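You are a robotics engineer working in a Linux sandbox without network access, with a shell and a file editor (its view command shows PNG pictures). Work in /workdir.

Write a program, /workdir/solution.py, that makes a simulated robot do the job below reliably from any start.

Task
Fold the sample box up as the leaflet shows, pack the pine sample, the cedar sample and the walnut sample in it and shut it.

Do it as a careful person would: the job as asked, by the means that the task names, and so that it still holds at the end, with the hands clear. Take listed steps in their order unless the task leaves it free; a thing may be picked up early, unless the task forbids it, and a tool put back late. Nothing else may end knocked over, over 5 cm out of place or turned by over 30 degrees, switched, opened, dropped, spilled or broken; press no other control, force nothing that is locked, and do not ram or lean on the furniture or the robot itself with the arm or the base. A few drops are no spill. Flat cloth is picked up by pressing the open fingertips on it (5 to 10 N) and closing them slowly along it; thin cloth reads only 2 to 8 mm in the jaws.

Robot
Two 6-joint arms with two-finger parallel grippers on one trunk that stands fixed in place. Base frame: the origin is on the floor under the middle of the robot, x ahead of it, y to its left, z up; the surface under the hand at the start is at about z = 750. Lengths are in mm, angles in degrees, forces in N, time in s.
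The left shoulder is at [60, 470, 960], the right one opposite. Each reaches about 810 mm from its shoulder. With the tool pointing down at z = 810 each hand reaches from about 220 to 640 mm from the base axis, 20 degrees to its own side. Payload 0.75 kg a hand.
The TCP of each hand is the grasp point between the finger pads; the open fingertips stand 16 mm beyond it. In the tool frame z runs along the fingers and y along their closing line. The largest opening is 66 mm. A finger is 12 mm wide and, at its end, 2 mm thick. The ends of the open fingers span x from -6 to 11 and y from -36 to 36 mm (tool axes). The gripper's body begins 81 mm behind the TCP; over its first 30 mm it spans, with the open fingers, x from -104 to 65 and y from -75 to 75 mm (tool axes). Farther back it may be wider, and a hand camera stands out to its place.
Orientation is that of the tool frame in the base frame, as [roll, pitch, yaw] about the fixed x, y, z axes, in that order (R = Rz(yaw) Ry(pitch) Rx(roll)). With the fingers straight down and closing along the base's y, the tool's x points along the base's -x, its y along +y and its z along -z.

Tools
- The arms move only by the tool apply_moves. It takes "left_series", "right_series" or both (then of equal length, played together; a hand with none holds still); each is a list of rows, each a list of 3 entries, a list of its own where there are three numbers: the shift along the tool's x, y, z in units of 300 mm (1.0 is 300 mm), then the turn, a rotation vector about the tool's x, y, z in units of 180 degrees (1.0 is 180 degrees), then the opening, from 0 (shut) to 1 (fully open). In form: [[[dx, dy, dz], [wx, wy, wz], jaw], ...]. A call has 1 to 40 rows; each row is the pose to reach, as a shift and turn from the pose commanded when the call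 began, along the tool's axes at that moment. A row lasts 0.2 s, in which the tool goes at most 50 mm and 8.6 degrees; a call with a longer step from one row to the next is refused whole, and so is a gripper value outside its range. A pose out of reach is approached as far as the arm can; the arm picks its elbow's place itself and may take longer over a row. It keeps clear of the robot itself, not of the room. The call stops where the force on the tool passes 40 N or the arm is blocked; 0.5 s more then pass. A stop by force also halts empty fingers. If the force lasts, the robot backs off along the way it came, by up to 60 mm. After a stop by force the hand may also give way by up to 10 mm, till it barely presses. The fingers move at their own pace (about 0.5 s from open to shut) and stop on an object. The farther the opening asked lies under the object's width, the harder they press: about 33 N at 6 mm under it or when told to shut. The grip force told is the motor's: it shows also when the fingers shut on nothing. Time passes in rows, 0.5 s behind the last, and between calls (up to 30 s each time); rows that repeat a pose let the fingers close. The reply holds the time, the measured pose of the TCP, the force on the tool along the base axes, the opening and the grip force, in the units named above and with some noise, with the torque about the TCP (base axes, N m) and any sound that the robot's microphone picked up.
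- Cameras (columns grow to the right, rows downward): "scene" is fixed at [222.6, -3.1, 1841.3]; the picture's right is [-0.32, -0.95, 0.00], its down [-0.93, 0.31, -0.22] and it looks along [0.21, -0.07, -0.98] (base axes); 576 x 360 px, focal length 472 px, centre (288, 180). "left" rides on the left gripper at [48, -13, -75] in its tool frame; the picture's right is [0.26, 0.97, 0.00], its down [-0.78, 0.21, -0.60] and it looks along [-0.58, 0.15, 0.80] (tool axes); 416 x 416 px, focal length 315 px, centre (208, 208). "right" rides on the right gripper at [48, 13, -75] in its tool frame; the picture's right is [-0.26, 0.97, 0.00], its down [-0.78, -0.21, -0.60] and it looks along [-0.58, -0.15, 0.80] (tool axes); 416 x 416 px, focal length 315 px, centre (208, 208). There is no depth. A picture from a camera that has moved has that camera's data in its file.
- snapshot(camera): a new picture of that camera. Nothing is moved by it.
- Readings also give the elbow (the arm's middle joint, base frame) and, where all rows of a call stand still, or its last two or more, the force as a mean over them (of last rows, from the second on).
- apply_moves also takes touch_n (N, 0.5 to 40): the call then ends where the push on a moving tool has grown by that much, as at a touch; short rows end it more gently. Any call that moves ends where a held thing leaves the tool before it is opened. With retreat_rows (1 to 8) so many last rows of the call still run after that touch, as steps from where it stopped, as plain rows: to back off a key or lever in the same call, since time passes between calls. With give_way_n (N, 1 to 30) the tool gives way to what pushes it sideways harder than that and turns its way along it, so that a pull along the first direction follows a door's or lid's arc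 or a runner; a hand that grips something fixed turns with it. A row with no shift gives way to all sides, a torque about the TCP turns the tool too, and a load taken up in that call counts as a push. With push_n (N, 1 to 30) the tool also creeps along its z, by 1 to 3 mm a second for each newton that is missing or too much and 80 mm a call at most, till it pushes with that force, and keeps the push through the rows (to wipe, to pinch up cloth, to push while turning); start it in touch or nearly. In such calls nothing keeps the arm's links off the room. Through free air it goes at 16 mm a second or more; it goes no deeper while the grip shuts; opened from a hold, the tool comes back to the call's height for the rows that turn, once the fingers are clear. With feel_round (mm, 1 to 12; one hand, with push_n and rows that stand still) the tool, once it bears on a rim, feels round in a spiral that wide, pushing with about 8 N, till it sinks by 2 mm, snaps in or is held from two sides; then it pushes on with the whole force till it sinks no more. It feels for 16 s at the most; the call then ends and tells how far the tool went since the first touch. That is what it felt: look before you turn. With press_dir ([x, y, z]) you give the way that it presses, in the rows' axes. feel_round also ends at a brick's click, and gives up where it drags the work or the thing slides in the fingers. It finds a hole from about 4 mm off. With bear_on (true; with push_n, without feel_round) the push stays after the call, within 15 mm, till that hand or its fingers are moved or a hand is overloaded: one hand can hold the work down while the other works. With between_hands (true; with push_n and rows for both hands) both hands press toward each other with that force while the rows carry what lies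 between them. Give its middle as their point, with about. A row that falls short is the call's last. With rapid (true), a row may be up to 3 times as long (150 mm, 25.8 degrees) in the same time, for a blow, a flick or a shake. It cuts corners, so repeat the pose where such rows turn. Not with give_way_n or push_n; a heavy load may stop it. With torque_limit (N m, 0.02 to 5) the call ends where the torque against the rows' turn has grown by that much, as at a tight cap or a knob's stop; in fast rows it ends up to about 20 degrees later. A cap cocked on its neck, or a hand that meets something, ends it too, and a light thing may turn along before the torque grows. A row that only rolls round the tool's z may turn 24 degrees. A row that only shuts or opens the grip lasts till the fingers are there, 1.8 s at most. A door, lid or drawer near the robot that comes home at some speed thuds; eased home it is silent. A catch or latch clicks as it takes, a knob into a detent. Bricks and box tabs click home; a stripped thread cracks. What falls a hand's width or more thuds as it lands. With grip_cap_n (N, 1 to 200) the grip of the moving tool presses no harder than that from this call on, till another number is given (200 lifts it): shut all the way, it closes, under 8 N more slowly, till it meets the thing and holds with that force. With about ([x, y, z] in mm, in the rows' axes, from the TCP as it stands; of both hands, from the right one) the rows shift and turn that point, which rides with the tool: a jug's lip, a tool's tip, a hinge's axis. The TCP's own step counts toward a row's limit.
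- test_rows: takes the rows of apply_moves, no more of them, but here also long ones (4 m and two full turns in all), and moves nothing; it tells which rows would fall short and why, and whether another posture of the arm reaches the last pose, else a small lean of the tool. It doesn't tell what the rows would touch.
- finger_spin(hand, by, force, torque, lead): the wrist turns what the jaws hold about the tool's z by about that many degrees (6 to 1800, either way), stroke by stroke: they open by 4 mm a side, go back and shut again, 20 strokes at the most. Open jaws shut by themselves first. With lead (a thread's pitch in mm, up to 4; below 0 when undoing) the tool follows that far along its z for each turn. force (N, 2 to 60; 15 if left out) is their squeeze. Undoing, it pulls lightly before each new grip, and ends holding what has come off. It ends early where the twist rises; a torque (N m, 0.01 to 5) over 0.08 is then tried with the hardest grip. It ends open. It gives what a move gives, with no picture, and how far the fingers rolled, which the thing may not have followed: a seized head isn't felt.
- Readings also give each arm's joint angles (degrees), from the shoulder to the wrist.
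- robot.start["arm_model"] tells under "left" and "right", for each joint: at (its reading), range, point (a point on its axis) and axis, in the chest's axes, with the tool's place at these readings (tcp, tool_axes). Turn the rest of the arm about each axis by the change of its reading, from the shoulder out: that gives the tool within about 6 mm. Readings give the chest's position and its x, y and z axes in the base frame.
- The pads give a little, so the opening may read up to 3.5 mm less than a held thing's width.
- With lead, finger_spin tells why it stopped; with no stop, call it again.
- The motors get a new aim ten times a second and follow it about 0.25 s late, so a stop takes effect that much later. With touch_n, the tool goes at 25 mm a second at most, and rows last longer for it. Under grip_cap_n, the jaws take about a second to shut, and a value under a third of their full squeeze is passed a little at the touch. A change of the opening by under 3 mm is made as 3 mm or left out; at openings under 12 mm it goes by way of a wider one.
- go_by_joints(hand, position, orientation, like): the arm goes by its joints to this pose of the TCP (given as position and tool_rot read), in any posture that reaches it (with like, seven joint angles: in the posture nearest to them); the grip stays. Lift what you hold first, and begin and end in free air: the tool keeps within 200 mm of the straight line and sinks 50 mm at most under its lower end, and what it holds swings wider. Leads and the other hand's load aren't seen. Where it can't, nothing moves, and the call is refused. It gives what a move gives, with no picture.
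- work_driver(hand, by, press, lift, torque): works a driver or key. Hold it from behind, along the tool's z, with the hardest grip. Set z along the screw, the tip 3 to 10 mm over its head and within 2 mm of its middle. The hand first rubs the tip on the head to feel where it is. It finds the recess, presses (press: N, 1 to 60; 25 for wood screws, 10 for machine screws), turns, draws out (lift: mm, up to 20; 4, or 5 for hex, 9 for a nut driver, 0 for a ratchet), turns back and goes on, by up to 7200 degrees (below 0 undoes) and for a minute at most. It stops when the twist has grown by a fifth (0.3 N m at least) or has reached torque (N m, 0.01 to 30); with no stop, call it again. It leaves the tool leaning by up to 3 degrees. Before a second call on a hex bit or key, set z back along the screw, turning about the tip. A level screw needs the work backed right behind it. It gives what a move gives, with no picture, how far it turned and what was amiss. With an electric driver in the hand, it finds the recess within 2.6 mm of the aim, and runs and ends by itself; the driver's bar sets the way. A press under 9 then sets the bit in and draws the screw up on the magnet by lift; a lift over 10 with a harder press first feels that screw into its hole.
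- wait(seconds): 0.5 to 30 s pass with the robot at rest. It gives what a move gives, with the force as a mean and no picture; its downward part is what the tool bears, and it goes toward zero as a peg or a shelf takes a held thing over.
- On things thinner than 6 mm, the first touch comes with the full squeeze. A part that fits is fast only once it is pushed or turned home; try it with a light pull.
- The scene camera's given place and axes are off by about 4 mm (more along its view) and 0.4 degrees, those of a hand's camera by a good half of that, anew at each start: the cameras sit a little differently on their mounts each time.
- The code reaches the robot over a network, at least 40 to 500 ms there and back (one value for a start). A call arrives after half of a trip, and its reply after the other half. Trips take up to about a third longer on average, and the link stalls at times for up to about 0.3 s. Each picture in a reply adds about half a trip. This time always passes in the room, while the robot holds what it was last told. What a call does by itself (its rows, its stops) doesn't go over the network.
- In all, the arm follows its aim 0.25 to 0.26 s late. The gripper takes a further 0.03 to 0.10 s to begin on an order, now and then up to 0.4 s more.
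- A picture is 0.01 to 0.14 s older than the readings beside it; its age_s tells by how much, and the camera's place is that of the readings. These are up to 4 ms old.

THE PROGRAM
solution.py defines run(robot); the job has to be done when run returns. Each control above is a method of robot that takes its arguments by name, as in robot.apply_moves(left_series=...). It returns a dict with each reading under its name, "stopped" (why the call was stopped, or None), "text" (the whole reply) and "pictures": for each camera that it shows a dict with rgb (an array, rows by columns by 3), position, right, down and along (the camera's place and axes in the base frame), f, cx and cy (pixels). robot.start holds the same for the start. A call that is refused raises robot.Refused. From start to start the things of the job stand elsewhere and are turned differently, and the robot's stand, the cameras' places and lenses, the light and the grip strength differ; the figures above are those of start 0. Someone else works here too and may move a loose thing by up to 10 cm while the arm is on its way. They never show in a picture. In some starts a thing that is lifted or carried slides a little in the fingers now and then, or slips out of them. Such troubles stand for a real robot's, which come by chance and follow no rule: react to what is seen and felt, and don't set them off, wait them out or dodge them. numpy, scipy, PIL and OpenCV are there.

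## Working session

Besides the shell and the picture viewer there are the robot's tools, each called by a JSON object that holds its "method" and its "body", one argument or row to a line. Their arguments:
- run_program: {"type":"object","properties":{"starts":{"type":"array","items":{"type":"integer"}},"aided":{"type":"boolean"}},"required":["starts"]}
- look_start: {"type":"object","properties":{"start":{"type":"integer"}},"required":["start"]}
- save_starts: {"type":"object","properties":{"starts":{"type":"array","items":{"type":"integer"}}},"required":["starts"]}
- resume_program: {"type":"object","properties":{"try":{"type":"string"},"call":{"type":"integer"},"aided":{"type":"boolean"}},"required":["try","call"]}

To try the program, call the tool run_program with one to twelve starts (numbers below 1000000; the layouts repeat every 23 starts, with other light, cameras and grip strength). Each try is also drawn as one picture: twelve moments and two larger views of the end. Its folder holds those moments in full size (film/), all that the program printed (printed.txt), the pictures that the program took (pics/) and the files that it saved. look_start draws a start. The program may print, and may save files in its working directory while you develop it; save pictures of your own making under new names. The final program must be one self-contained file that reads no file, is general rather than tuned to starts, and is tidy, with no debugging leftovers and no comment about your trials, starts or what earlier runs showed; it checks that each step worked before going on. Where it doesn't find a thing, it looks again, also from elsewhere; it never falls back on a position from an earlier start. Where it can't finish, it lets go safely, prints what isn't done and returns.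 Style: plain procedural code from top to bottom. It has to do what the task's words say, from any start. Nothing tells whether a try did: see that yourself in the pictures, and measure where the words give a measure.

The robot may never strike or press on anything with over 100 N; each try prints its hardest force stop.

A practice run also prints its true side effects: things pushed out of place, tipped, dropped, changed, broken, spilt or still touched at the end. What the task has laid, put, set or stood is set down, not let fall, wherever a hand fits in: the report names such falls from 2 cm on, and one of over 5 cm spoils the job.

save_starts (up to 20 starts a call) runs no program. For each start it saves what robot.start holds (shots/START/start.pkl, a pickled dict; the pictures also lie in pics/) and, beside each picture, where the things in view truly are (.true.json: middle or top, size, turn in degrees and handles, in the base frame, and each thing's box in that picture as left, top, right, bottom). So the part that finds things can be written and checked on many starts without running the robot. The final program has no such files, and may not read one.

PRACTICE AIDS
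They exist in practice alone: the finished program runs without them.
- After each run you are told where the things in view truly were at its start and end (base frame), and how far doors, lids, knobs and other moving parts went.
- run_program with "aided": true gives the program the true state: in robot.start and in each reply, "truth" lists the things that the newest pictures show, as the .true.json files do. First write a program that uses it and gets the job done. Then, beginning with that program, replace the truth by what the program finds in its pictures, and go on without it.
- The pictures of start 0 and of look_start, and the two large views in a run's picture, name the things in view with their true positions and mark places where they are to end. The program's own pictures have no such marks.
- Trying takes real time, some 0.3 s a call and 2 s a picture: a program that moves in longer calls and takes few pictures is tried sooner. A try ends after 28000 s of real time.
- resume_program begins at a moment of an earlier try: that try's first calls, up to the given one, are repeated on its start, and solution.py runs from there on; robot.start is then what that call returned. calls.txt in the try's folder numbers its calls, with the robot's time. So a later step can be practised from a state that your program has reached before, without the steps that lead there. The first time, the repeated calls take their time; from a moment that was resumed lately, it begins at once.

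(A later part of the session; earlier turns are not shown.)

```bash
cd /workdir; ls; ls runs | tail -30; cat lib0.py; cat kin.py; cat rect.py
```

```text
body.py
kin.py
lib0.py
mont.py
pics
rect.py
runs
shots
showlog.py
solution.py
start0
tmp
003_start0
004_start0
005_start0
006_start0
007_start0
008_start0
009_start0
010_start0
011_start0
012_start0
013_start0
014_start0
015_start0
016_start0
017_start1
017_start8
import numpy as np, json, pickle
from scipy.spatial.transform import Rotation as Rot
np.set_printoptions(suppress=True,precision=1,linewidth=200)
H=('left','right')
import numpy as np
from scipy.spatial.transform import Rotation as Rot
J6=[0,1,3,4,5,6]
class Arm:
    def __init__(s,m,chest=(0,0,960.)):
        s.at=np.radians(m['at'])[J6]; s.pt=np.array(m['point'])[J6]+chest; s.ax=np.array(m['axis'])[J6]
        s.ax/=np.linalg.norm(s.ax,axis=1)[:,None]
        s.tcp=np.array(m['tcp'])+chest; U,_,V=np.linalg.svd(np.array(m['tool_axes']).T); s.R=U@V
        s.lim=np.radians(m['range'])[J6]
    def fk(s,q):
        R=np.eye(3);t=np.zeros(3);A=[];P=[]
        for a,p,d in zip(s.ax,s.pt,q-s.at):
            A.append(R@a);P.append(R@p+t)
            Rj=Rot.from_rotvec(a*d).as_matrix(); t=t+R@(p-Rj@p); R=R@Rj
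        A=np.array(A);P=np.array(P);p=R@s.tcp+t
        return p,R@s.R,np.vstack([np.cross(A,p-P).T,A.T]),P
    def ik(s,p,R,q):
        q=np.array(q,float)
        for i in range(60):
            pp,RR,J,_=s.fk(q); e=np.r_[p-pp,200*Rot.from_matrix(R@RR.T).as_rotvec()]
            if np.linalg.norm(e)<.02: break
            J=J*np.r_[1,1,1,200,200,200][:,None]
            d=np.linalg.solve(J.T@J+np.eye(6)*4,J.T@e); q+=d*min(1,.3/np.abs(d).max())
        return q,np.linalg.norm(e)
KP=np.array([82,250,220,30,70,21])

def pose(r,h):
    return np.array(r[h+'_position'],float), Rot.from_euler('xyz',r[h+'_tool_rot'],degrees=True).as_matrix()
def Rz(a): return Rot.from_euler('z',a,degrees=True).as_matrix()
def Ry(a): return Rot.from_euler('y',a,degrees=True).as_matrix()
def Rx(a): return Rot.from_euler('x',a,degrees=True).as_matrix()
def down(yaw=0,pitch=0,roll=0):
    return Rz(yaw)@Ry(-pitch)@Rx(roll)@np.diag([-1.,1,-1])
def ori(az,tilt,spin=0):
    """fingers lean by tilt toward azimuth az; spin: heading of the tool's -x (0: toward +x)"""
    return Rz(az)@Ry(-tilt)@Rz(spin-az)@np.diag([-1.,1,-1])
class S: pass
def init(robot):
    S.arm={h:Arm(robot.start['arm_model'][h]) for h in H}; S.log=[]; S.robot=robot; S.r=robot.start
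    S.cmd={h:pose(robot.start,h) for h in H}
    S.jaw={h:min(1,robot.start[h+'_width']/65.9) for h in H}
def things(r):
    t=r['truth']; t=t['things'] if isinstance(t,dict) else t
    return {x['name'].replace('sample box ',''):x for x in t}
def truth(show=True,cam='scene'):
    T=things(S.robot.snapshot(camera=cam))
    if show:
        b=T.get('sample box',{})
        print('  T',b.get('centre'),b.get('yaw'),b.get('tilt'),{''.join(w[0] for w in k.split()):round(v['now']) for k,v in T.items() if 'now' in v and abs(v['now'])>=1})
    return T
def play(step=40,astep=7,hold=0,quiet=False,**kw):
    """each hand: list of (p,R,jaw) waypoints"""
    tg={h:kw.pop(h) for h in H if h in kw}
    m=max(len(v) for v in tg.values())
    tg={h:list(v)+[v[-1]]*(m-len(v)) for h,v in tg.items()}
    rows={h:[] for h in tg}; prev={h:S.cmd[h] for h in tg}
    for i in range(m):
        n=1
        for h in tg:
            p,R,j=tg[h][i];p0,R0=prev[h]
            n=max(n,int(np.ceil(np.linalg.norm(np.array(p)-p0)/step)),int(np.ceil(np.degrees(Rot.from_matrix(R0.T@R).magnitude())/astep)))
        for h in tg:
            p,R,j=tg[h][i];p0,R0=prev[h];w=Rot.from_matrix(R0.T@R).as_rotvec()
            rows[h]+=[(p0+(np.array(p)-p0)*k/n,R0@Rot.from_rotvec(w*k/n).as_matrix(),j) for k in range(1,n+1)]
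            prev[h]=(np.array(p,float),R)
    for h in tg: rows[h]+=[rows[h][-1]]*hold
    N=len(rows[h])
    for i in range(0,N,40):
        a={}
        for h in tg:
            p0,R0=S.cmd[h]
            a[h+'_series']=[[list(R0.T@(p-p0)/300),list(Rot.from_matrix(R0.T@R).as_rotvec()/np.pi),j] for p,R,j in rows[h][i:i+40]]
            S.cmd[h]=rows[h][i:i+40][-1][:2]; S.jaw[h]=rows[h][i:i+40][-1][2]
        S.r=S.robot.apply_moves(**a,**kw)
        extra=[l for l in S.r['text'].split('\n') if not l.startswith(('t:','left_','right_','chest','left joints','right joints','stops so'))]
        for h in tg:
            p,R=pose(S.r,h)
            if not quiet or extra: print(h[0],'%.0f'%S.r['t'],'p',p,'err',p-S.cmd[h][0],'rot',np.degrees(Rot.from_matrix(R@S.cmd[h][1].T).as_rotvec()),'F',np.round(S.r[h+'_force']),'w',S.r[h+'_width'],*extra)
            S.log.append((h,S.cmd[h],{k[len(h)+1:]:v for k,v in S.r.items() if k.startswith(h)},S.r['stopped']))
        if S.r['stopped']: dump(); raise RuntimeError(S.r['stopped'])
    return S.r
def go(**kw):
    for h in H:
        if h in kw: kw[h]=[kw[h]]
    return play(**kw)
def setbox(T):
    b=T['sample box']; S.Rb=Rz(b['yaw']); S.pb=np.array([*b['centre'][:2],750.]); S.yaw=b['yaw']
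def tip(pb,Rb,jaw=0,side=0):
    """pose for a fingertip (side -1/0/+1 along tool y) at pb, both in the box frame"""
    R=S.Rb@Rb
    return S.pb+S.Rb@np.array(pb,float)-R@np.array([2.8,side*33*jaw,16]),R,jaw
def shift(h,d,**kw):
    p,R=S.cmd[h]; return go(**{h:(p+np.array(d,float),R,S.jaw[h])},**kw)
def land(h,more=0,side=0):
    zs=[pose(S.r,h)[0][2]]
    for k in range(20):
        shift(h,[0,0,-3],quiet=True); zs.append(pose(S.r,h)[0][2])
        if zs[-2]-zs[-1]<1.3 and S.r[h+'_force'][2]>7 and k>0: break
    if more: shift(h,[0,0,-more],quiet=True,step=5)
    p,R=pose(S.r,h); t=p+R@[2.8,side*33*S.jaw[h],16]
    print(h,'landed tip',S.Rb.T@(t-S.pb),'e',p-S.cmd[h][0],'F',S.r[h+'_force'])
    return t[2]-750
def dump(): pickle.dump((S.robot.start['arm_model'],S.log),open('log.pkl','wb'))
def qnow(h): return np.radians(S.r[h+'_joint angles'])[J6]
def force(h,t,F,side=0):
    """command that gives force F (box frame, on the thing) at the tip when the tool is at t"""
    p,R,j=t; a=S.arm[h]; q,e=a.ik(p,R,qnow(h)); J=a.fk(q)[2]
    F=S.Rb@np.array(F,float); r=R@[2.8,side*33*j,16]
    tau=(J[:3].T@F+J[3:].T@np.cross(r,F))/1000
    p,R,_,_=a.fk(q+tau/KP)
    return p,R,j
def sync(h,t):
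    p,R,j=t
    S.r=S.robot.go_by_joints(hand=h,position=list(p),orientation=list(Rot.from_matrix(R).as_euler('xyz',degrees=True)))
    S.cmd[h]=(np.array(p,float),R); pp,RR=pose(S.r,h)
    print('sync',h,pp-p,np.degrees(Rot.from_matrix(RR@R.T).as_rotvec()),S.r[h+'_joint angles'])
def tippos(h,side=0):
    p,R=pose(S.r,h); return S.Rb.T@(p+R@[2.8,side*33*S.jaw[h],16]-S.pb)
import numpy as np
from scipy.spatial.transform import Rotation as Rot
J6=[0,1,3,4,5,6]
class Arm:
    def __init__(s,m,chest=(0,0,960.)):
        s.at=np.radians(m['at'])[J6]; s.pt=np.array(m['point'])[J6]+chest; s.ax=np.array(m['axis'])[J6]
        s.ax/=np.linalg.norm(s.ax,axis=1)[:,None]
        s.tcp=np.array(m['tcp'])+chest; U,_,V=np.linalg.svd(np.array(m['tool_axes']).T); s.R=U@V
        s.lim=np.radians(m['range'])[J6]
    def fk(s,q):
        R=np.eye(3);t=np.zeros(3);A=[];P=[]
        for a,p,d in zip(s.ax,s.pt,q-s.at):
            A.append(R@a);P.append(R@p+t)
            Rj=Rot.from_rotvec(a*d).as_matrix(); t=t+R@(p-Rj@p); R=R@Rj
        A=np.array(A);P=np.array(P);p=R@s.tcp+t
        return p,R@s.R,np.vstack([np.cross(A,p-P).T,A.T]),P
    def ik(s,p,R,q):
        q=np.array(q,float)
        for i in range(60):
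            pp,RR,J,_=s.fk(q); e=np.r_[p-pp,200*Rot.from_matrix(R@RR.T).as_rotvec()]
            if np.linalg.norm(e)<.02: break
            J=J*np.r_[1,1,1,200,200,200][:,None]
            d=np.linalg.solve(J.T@J+np.eye(6)*4,J.T@e); q+=d*min(1,.3/np.abs(d).max())
        return q,np.linalg.norm(e)
import numpy as np, json, cv2
def loadpic(f):
    c=json.load(open(f.replace('.png','.json'))); c={k:np.array(v) for k,v in c.items()}
    c['rgb']=cv2.imread(f)[:,:,::-1].copy(); return c
def proj(c,P):
    d=P-c['position']; z=d@c['along']
    return np.stack([c['cx']+c['f']*(d@c['right'])/z,c['cy']+c['f']*(d@c['down'])/z],-1)
def rect(c,ctr,yaw,xr,yr,s,z=753):
    ys=np.arange(yr[1],yr[0],-1/s); xs=np.arange(xr[1],xr[0],-1/s)
    Y,X=np.meshgrid(ys,xs); a=np.radians(yaw)
    P=np.stack([ctr[0]+X*np.cos(a)-Y*np.sin(a),ctr[1]+X*np.sin(a)+Y*np.cos(a),X*0+z],-1)
    uv=proj(c,P).astype(np.float32)-0.5
    return cv2.remap(c['rgb'],uv[...,0],uv[...,1],cv2.INTER_CUBIC)
```

```bash
cd /workdir; cat body.py; cat tmp/hfit.py; cat mont.py; ls runs/017_start8 runs/017_start8/pics | head -40
```

```text
def run(robot):
    init(robot); setbox(things(robot.start))
    rng=np.random.default_rng(1)
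    park={'left':([250,450,1000],down(0,0),1),'right':([250,-450,1000],down(0,0),1)}
    for h in H: sync(h,park[h])
    D=[]
    for h,sg in (('left',1),('right',-1)):
        n=0
        while n<36:
            p=np.array([rng.uniform(300,520),sg*rng.uniform(-60,260) if sg>0 else rng.uniform(-200,60),rng.uniform(860,960)])
            R=ori(rng.uniform(-180,180),rng.uniform(0,45),rng.uniform(-120,120)-sg*45)
            cam=p+R@[48,-13*sg,-75]; al=R@[-.58,.15*sg,.8]
            if al[2]>-.6: continue
            hit=S.Rb.T@(cam+al*(750-cam[2])/al[2]-S.pb)
            if abs(hit[0])>70 or not -120<hit[1]<260: continue
            q,e=S.arm[h].ik(p,R,qnow(h)); P=S.arm[h].fk(q)[3]; qd=np.degrees(q)
            if e>.1 or qd[2]<35 or abs(qd[3])>100 or not 15<qd[4]<110 or abs(qd[5])>160 or (p+R@[-104,0,-100])[0]>600: continue
            n+=1
            go(**{h:(p,R,1)},quiet=True); pic=robot.snapshot(camera=h)['pictures'][h]
            D.append((h,S.cmd[h],{k[len(h)+1:]:v for k,v in S.r.items() if k.startswith(h)},pic))
            for k in range(2): shift(h,rng.normal(0,8,3),quiet=True)
        sync(h,park[h])
    pickle.dump(D,open('pics.pkl','wb')); dump()
import sys; sys.path.insert(0,'.')
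from rect import *
from scipy.optimize import least_squares
from scipy.spatial.transform import Rotation as Rot
from scipy import ndimage as ndi
# dark lines with known place
L=[((-80,y),(80,y)) for y in (-91.5,91.5,142.6,316,-146)]+[((x,-85),(x,85)) for x in(-86.5,86.5)]+[((x,150),(x,305)) for x in(-81.5,81.5)]+[((s*92,y),(s*132,y)) for s in(-1,1) for y in(-88,88)]
pts=[];nr=[]
for a,b in L:
    a=np.array(a,float);b=np.array(b,float);n=int(np.linalg.norm(b-a)/3);d=(b-a)/np.linalg.norm(b-a)
    for t in np.linspace(0,1,n):
        p=a+(b-a)*t
        if abs(p[1]+91.5)<1 and 25<abs(p[0])<70: continue
        pts.append([*p,3]);nr.append([-d[1],d[0],0])
pts=np.array(pts);nr=np.array(nr)
def fit(c,off):
    a=np.radians(-10.3);Rb=Rot.from_euler('z',a).as_matrix();tb=np.array([456,33,750.])+Rb@np.array([*off,0])
    g=ndi.gaussian_filter(c['rgb'].astype(float).sum(2),1.0)
    Rc=np.array([c['right'],c['down'],c['along']]);R=Rc@Rb;t=Rc@(tb-c['position'])
    def pr(R,t,P):
        q=P@R.T+t;return q[...,:2]/q[...,2:]*c['f']+[c['cx']-.5,c['cy']-.5]
    for rng in (9,7,5,4,3,3):
        s=np.arange(-rng-4,rng+4.01,.25)
        uv=pr(R,t,pts[:,None]+nr[:,None]*s[None,:,None])
        v=ndi.map_coordinates(g,[uv[...,1],uv[...,0]],order=1,cval=0)
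        v=ndi.uniform_filter1d(v,3,axis=0)
        ok=v.min(1)>150
        r=np.minimum(v[:,:-32],v[:,32:])-v[:,16:-16]
        k=r.argmax(1);ok&=r.max(1)>8
        tg=uv[np.arange(len(k)),k+16][ok]; nn=(uv[:,-1]-uv[:,0])[ok]
        tn=pr(R,t,pts[ok]+np.cross(nr[ok],[0,0,1]))-pr(R,t,pts[ok]); nn=np.c_[-tn[:,1],tn[:,0]];nn/=np.linalg.norm(nn,axis=1)[:,None]
        def f(x): return np.r_[((pr(Rot.from_rotvec(x[:3]).as_matrix()@R,t+x[3:],pts[ok])-tg)*nn).sum(1),x[:3]*5,x[3:]*.02]
        o=least_squares(f,np.zeros(6),loss='cauchy',f_scale=1,x_scale=[.01]*3+[3]*3);x=o.x
        R=Rot.from_rotvec(x[:3]).as_matrix()@R;t=t+x[3:]
    Rw=R@Rb.T; pw=np.array([456,33,750.])-Rw.T@t
    print(ok.sum(),np.median(abs(o.fun)).round(2),'dpos',(pw-c['position']).round(1),'drot',np.degrees(Rot.from_matrix(Rw.T@Rc).as_rotvec()).round(1))
    c=dict(c);c['position']=pw;c['right'],c['down'],c['along']=Rw
    return c
A='runs/003_start0/pics/';B='runs/004_start0/pics/'
cs=[fit(loadpic(f),o) for f,o in [(A+'027_right.png',(-22,-23)),(A+'020_left.png',(10,0)),(A+'022_left.png',(12,-8)),(B+'020_left.png',(10,-5)),(B+'028_right.png',(-3,3))]]
def view(c,xr,yr,s=5):
    im=rect(c,(456,33),-10.3,xr,yr,s)
    for y in range(yr[0],yr[1],10):
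        u=int((yr[1]-y)*s);cv2.putText(im,str(y),(u-12,10),0,.33,(0,0,255))if y%20==0 else 0
        for x in range(xr[0],xr[1],10):
            v=int((xr[1]-x)*s);cv2.circle(im,(u,v),1,(0,0,255),-1)
            if y==yr[0]:cv2.putText(im,str(x),(2,v+3),0,.35,(0,0,255))
    return im
cv2.imwrite('tmp/a.png',np.vstack([np.hstack([view(cs[0],(0,150),(-210,-60)),view(cs[2],(0,150),(70,220))]),np.hstack([view(cs[1],(-150,0),(220,370)),view(cs[1],(-150,0),(80,230))])])[:,:,::-1])
import sys
from PIL import Image, ImageDraw
def mont(files,out,cols=3,scale=1.0):
    ims=[Image.open(f).convert('RGB') for f in files]
    w=int(max(i.width for i in ims)*scale);h=int(max(i.height for i in ims)*scale)
    W=Image.new('RGB',(w*cols,h*((len(ims)+cols-1)//cols)))
    for k,(i,f) in enumerate(zip(ims,files)):
        i=i.resize((int(i.width*scale),int(i.height*scale)),Image.LANCZOS)
        ImageDraw.Draw(i).text((3,3),f.split('/')[-1],fill=(0,255,255))
        W.paste(i,((k%cols)*w,(k//cols)*h))
    W.save(out)
if __name__=='__main__':
    mont(sys.argv[4:],sys.argv[1],int(sys.argv[2]),float(sys.argv[3]))
runs/017_start8:
calls.txt
film
film.png
log.pkl
pics
pics.pkl
printed.txt
solution.py

runs/017_start8/pics:
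000_left.json
000_left.png
000_right.json
000_right.png
000_scene.json
000_scene.png
005_left.json
005_left.png
009_left.json
009_left.png
014_left.json
014_left.png
018_left.json
018_left.png
023_left.json
023_left.png
028_left.json
028_left.png
032_left.json
032_left.png
037_left.json
037_left.png
042_left.json
042_left.png
046_left.json
046_left.png
051_left.json
051_left.png
056_left.json
```

View /workdir/start0/pics/000_scene.png

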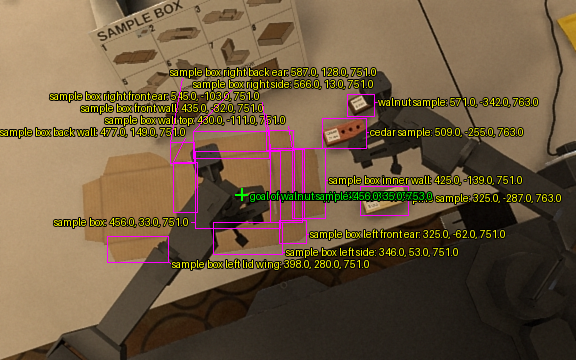

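```bash
cd /workdir; python3 mont.py tmp/m.png 6 0.6 $(ls runs/017_start8/pics/*_left.png | sed -n 2,13p) $(ls runs/017_start8/pics/*_right.png | sed -n 2,13p); ls tmp; cat start0/pics/000_scene.json; ls shots/0 shots/0/pics; python3 -c "
import json;d=json.load(open('shots/0/pics/000_scene.true.json'));print(json.dumps(d)[:5000])"
```

```text
a.png
b.png
hfit.py
kfit.py
m.png
m0.png
m1.png
s0.png
truths.py
{"position": [222.6, -3.1, 1841.3], "right": [-0.316, -0.9488, 0.0], "down": [-0.9257, 0.3084, -0.2189], "along": [0.2077, -0.0692, -0.9758], "f": 472.4, "cx": 288.0, "cy": 180.0, "age_s": 0.103}shots/0:
pics
start.pkl

shots/0/pics:
000_left.json
000_left.png
000_left.true.json
000_right.json
000_right.png
000_right.true.json
000_scene.json
000_scene.png
000_scene.true.json
{"time_s": 0.0, "things": [{"name": "sample box", "centre": [456.0, 33.0, 751.0], "size": [173.0, 183.0, 3.0], "yaw": -10.0, "tilt": 0, "foot_top_z": [750.0, 753.0], "box": [195, 151, 280, 228]}, {"name": "pine sample", "centre": [325.0, -287.0, 763.0], "size": [100.0, 38.0, 26.0], "yaw": -91.0, "tilt": 0, "foot_top_z": [750.0, 776.0], "box": [360, 186, 408, 215]}, {"name": "sample box inside", "top": [456.0, 35.0, 753.0], "size": [146.0, 146.0], "yaw": -10.0}, {"name": "cedar sample", "centre": [509.0, -255.0, 763.0], "size": [100.0, 38.0, 26.0], "yaw": -90.0, "tilt": 0, "foot_top_z": [750.0, 776.0], "box": [322, 118, 366, 148]}, {"name": "walnut sample", "centre": [571.0, -342.0, 763.0], "size": [100.0, 38.0, 26.0], "yaw": -80.0, "tilt": 0, "foot_top_z": [750.0, 776.0], "box": [347, 94, 374, 116]}, {"name": "sample box left side", "centre": [346.0, 53.0, 751.0], "moves": "turns", "axis": [0.18, 0.98, 0.0], "pivot": [371.0, 49.0, 751.0], "now": 0.0, "shut_open": [90.0, 0.0], "box": [213, 222, 282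, 254]}, {"name": "sample box left back ear", "centre": [367.0, 168.0, 751.0], "handles": [[381.0, 188.0, 751.0]], "moves": "turns", "axis": [0.98, -0.18, 0.0], "pivot": [361.0, 140.0, 751.0], "now": 0.0, "shut_open": [90.0, 0.0]}, {"name": "sample box left front ear", "centre": [325.0, -62.0, 751.0], "handles": [[331.0, -86.0, 751.0]], "moves": "turns", "axis": [-0.98, 0.18, 0.0], "pivot": [329.0, -33.0, 751.0], "now": -0.0, "shut_open": [90.0, 0.0], "box": [279, 220, 306, 243]}, {"name": "sample box inner wall", "centre": [425.0, -139.0, 751.0], "handles": [[421.0, -155.0, 751.0]], "moves": "turns", "axis": [-0.98, 0.18, 0.0], "pivot": [429.0, -114.0, 751.0], "now": 0.0, "shut_open": [90.0, 0.0], "box": [294, 148, 325, 218]}, {"name": "sample box wall top", "centre": [430.0, -111.0, 751.0], "moves": "turns", "axis": [-0.98, 0.18, 0.0], "pivot": [430.0, -107.0, 751.0], "now": -0.0, "shut_open": [90.0, 0.0], "box": [292, 149, 304, 218]}, {"name": "sample box back wall", "centre": [477.0, 149.0, 751.0], "moves": "turns", "axis": [0.98, -0.18, 0.0], "pivot": [473.0, 123.0, 751.0], "now": -0.0, "shut_open": [90.0, 0.0], "box": [173, 162, 197, 212]}, {"name": "sample box front wall", "centre": [435.0, -82.0, 751.0], "moves": "turns", "axis": [-0.98, 0.18, 0.0], "pivot": [439.0, -57.0, 751.0], "now": -0.0, "shut_open": [90.0, 0.0], "box": [270, 148, 302, 222]}, {"name": "sample box right front ear", "centre": [545.0, -103.0, 751.0], "handles": [[537.0, -124.0, 751.0]], "moves": "turns", "axis": [-0.98, 0.18, 0.0], "pivot": [551.0, -74.0, 751.0], "now": -0.0, "shut_open": [90.0, 0.0], "box": [266, 130, 293, 150]}, {"name": "sample box right side", "centre": [566.0, 13.0, 751.0], "moves": "turns", "axis": [-0.18, -0.98, 0.0], "pivot": [541.0, 18.0, 751.0], "now": 0.0, "shut_open":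 [90.0, 0.0], "box": [193, 131, 269, 158]}, {"name": "sample box left lid wing", "centre": [398.0, 280.0, 751.0], "handles": [[385.0, 295.0, 751.0]], "moves": "turns", "axis": [0.18, 0.98, 0.0], "pivot": [417.0, 274.0, 751.0], "now": 0.0, "shut_open": [90.0, 0.0], "box": [107, 236, 168, 262]}, {"name": "sample box right back ear", "centre": [587.0, 128.0, 751.0], "handles": [[587.0, 150.0, 751.0]], "moves": "turns", "axis": [0.98, -0.18, 0.0], "pivot": [583.0, 100.0, 751.0], "now": 0.0, "shut_open": [90.0, 0.0], "box": [170, 142, 194, 163]}]}
```

View /workdir/tmp/m.png

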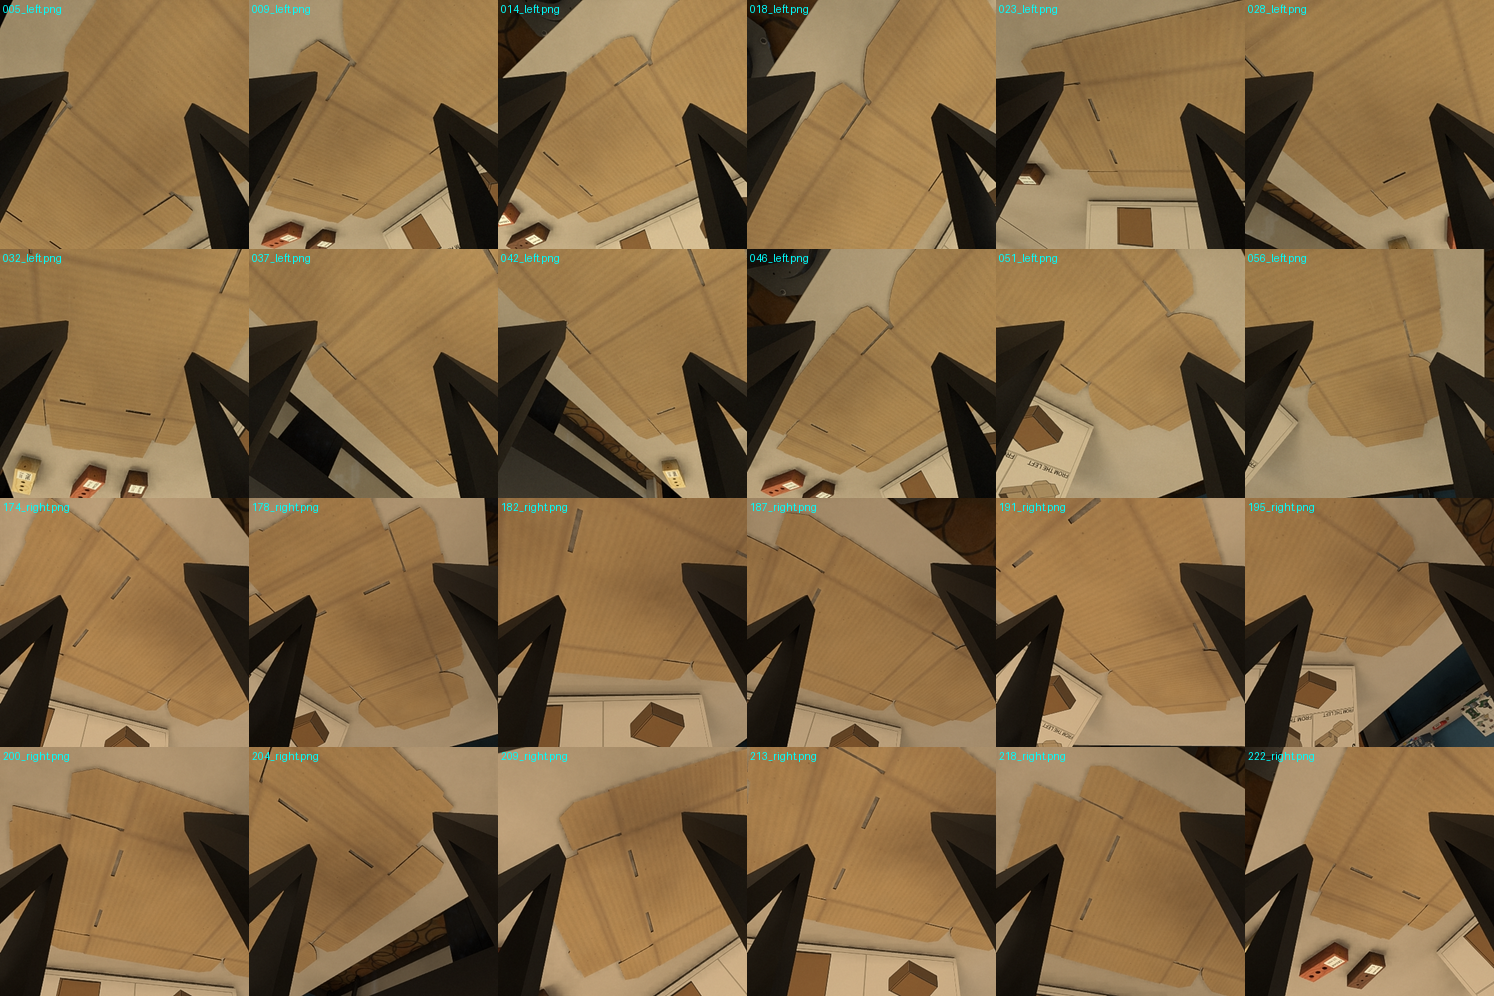

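```bash
cd /workdir; python3 mont.py tmp/m.png 4 0.62 $(for i in 1 2 3 4 5 6 7 9 10 11 12 13 14 15 16 17 18 19 20 21; do echo shots/$i/pics/000_scene.png; done)
```

```text
(no output)
```

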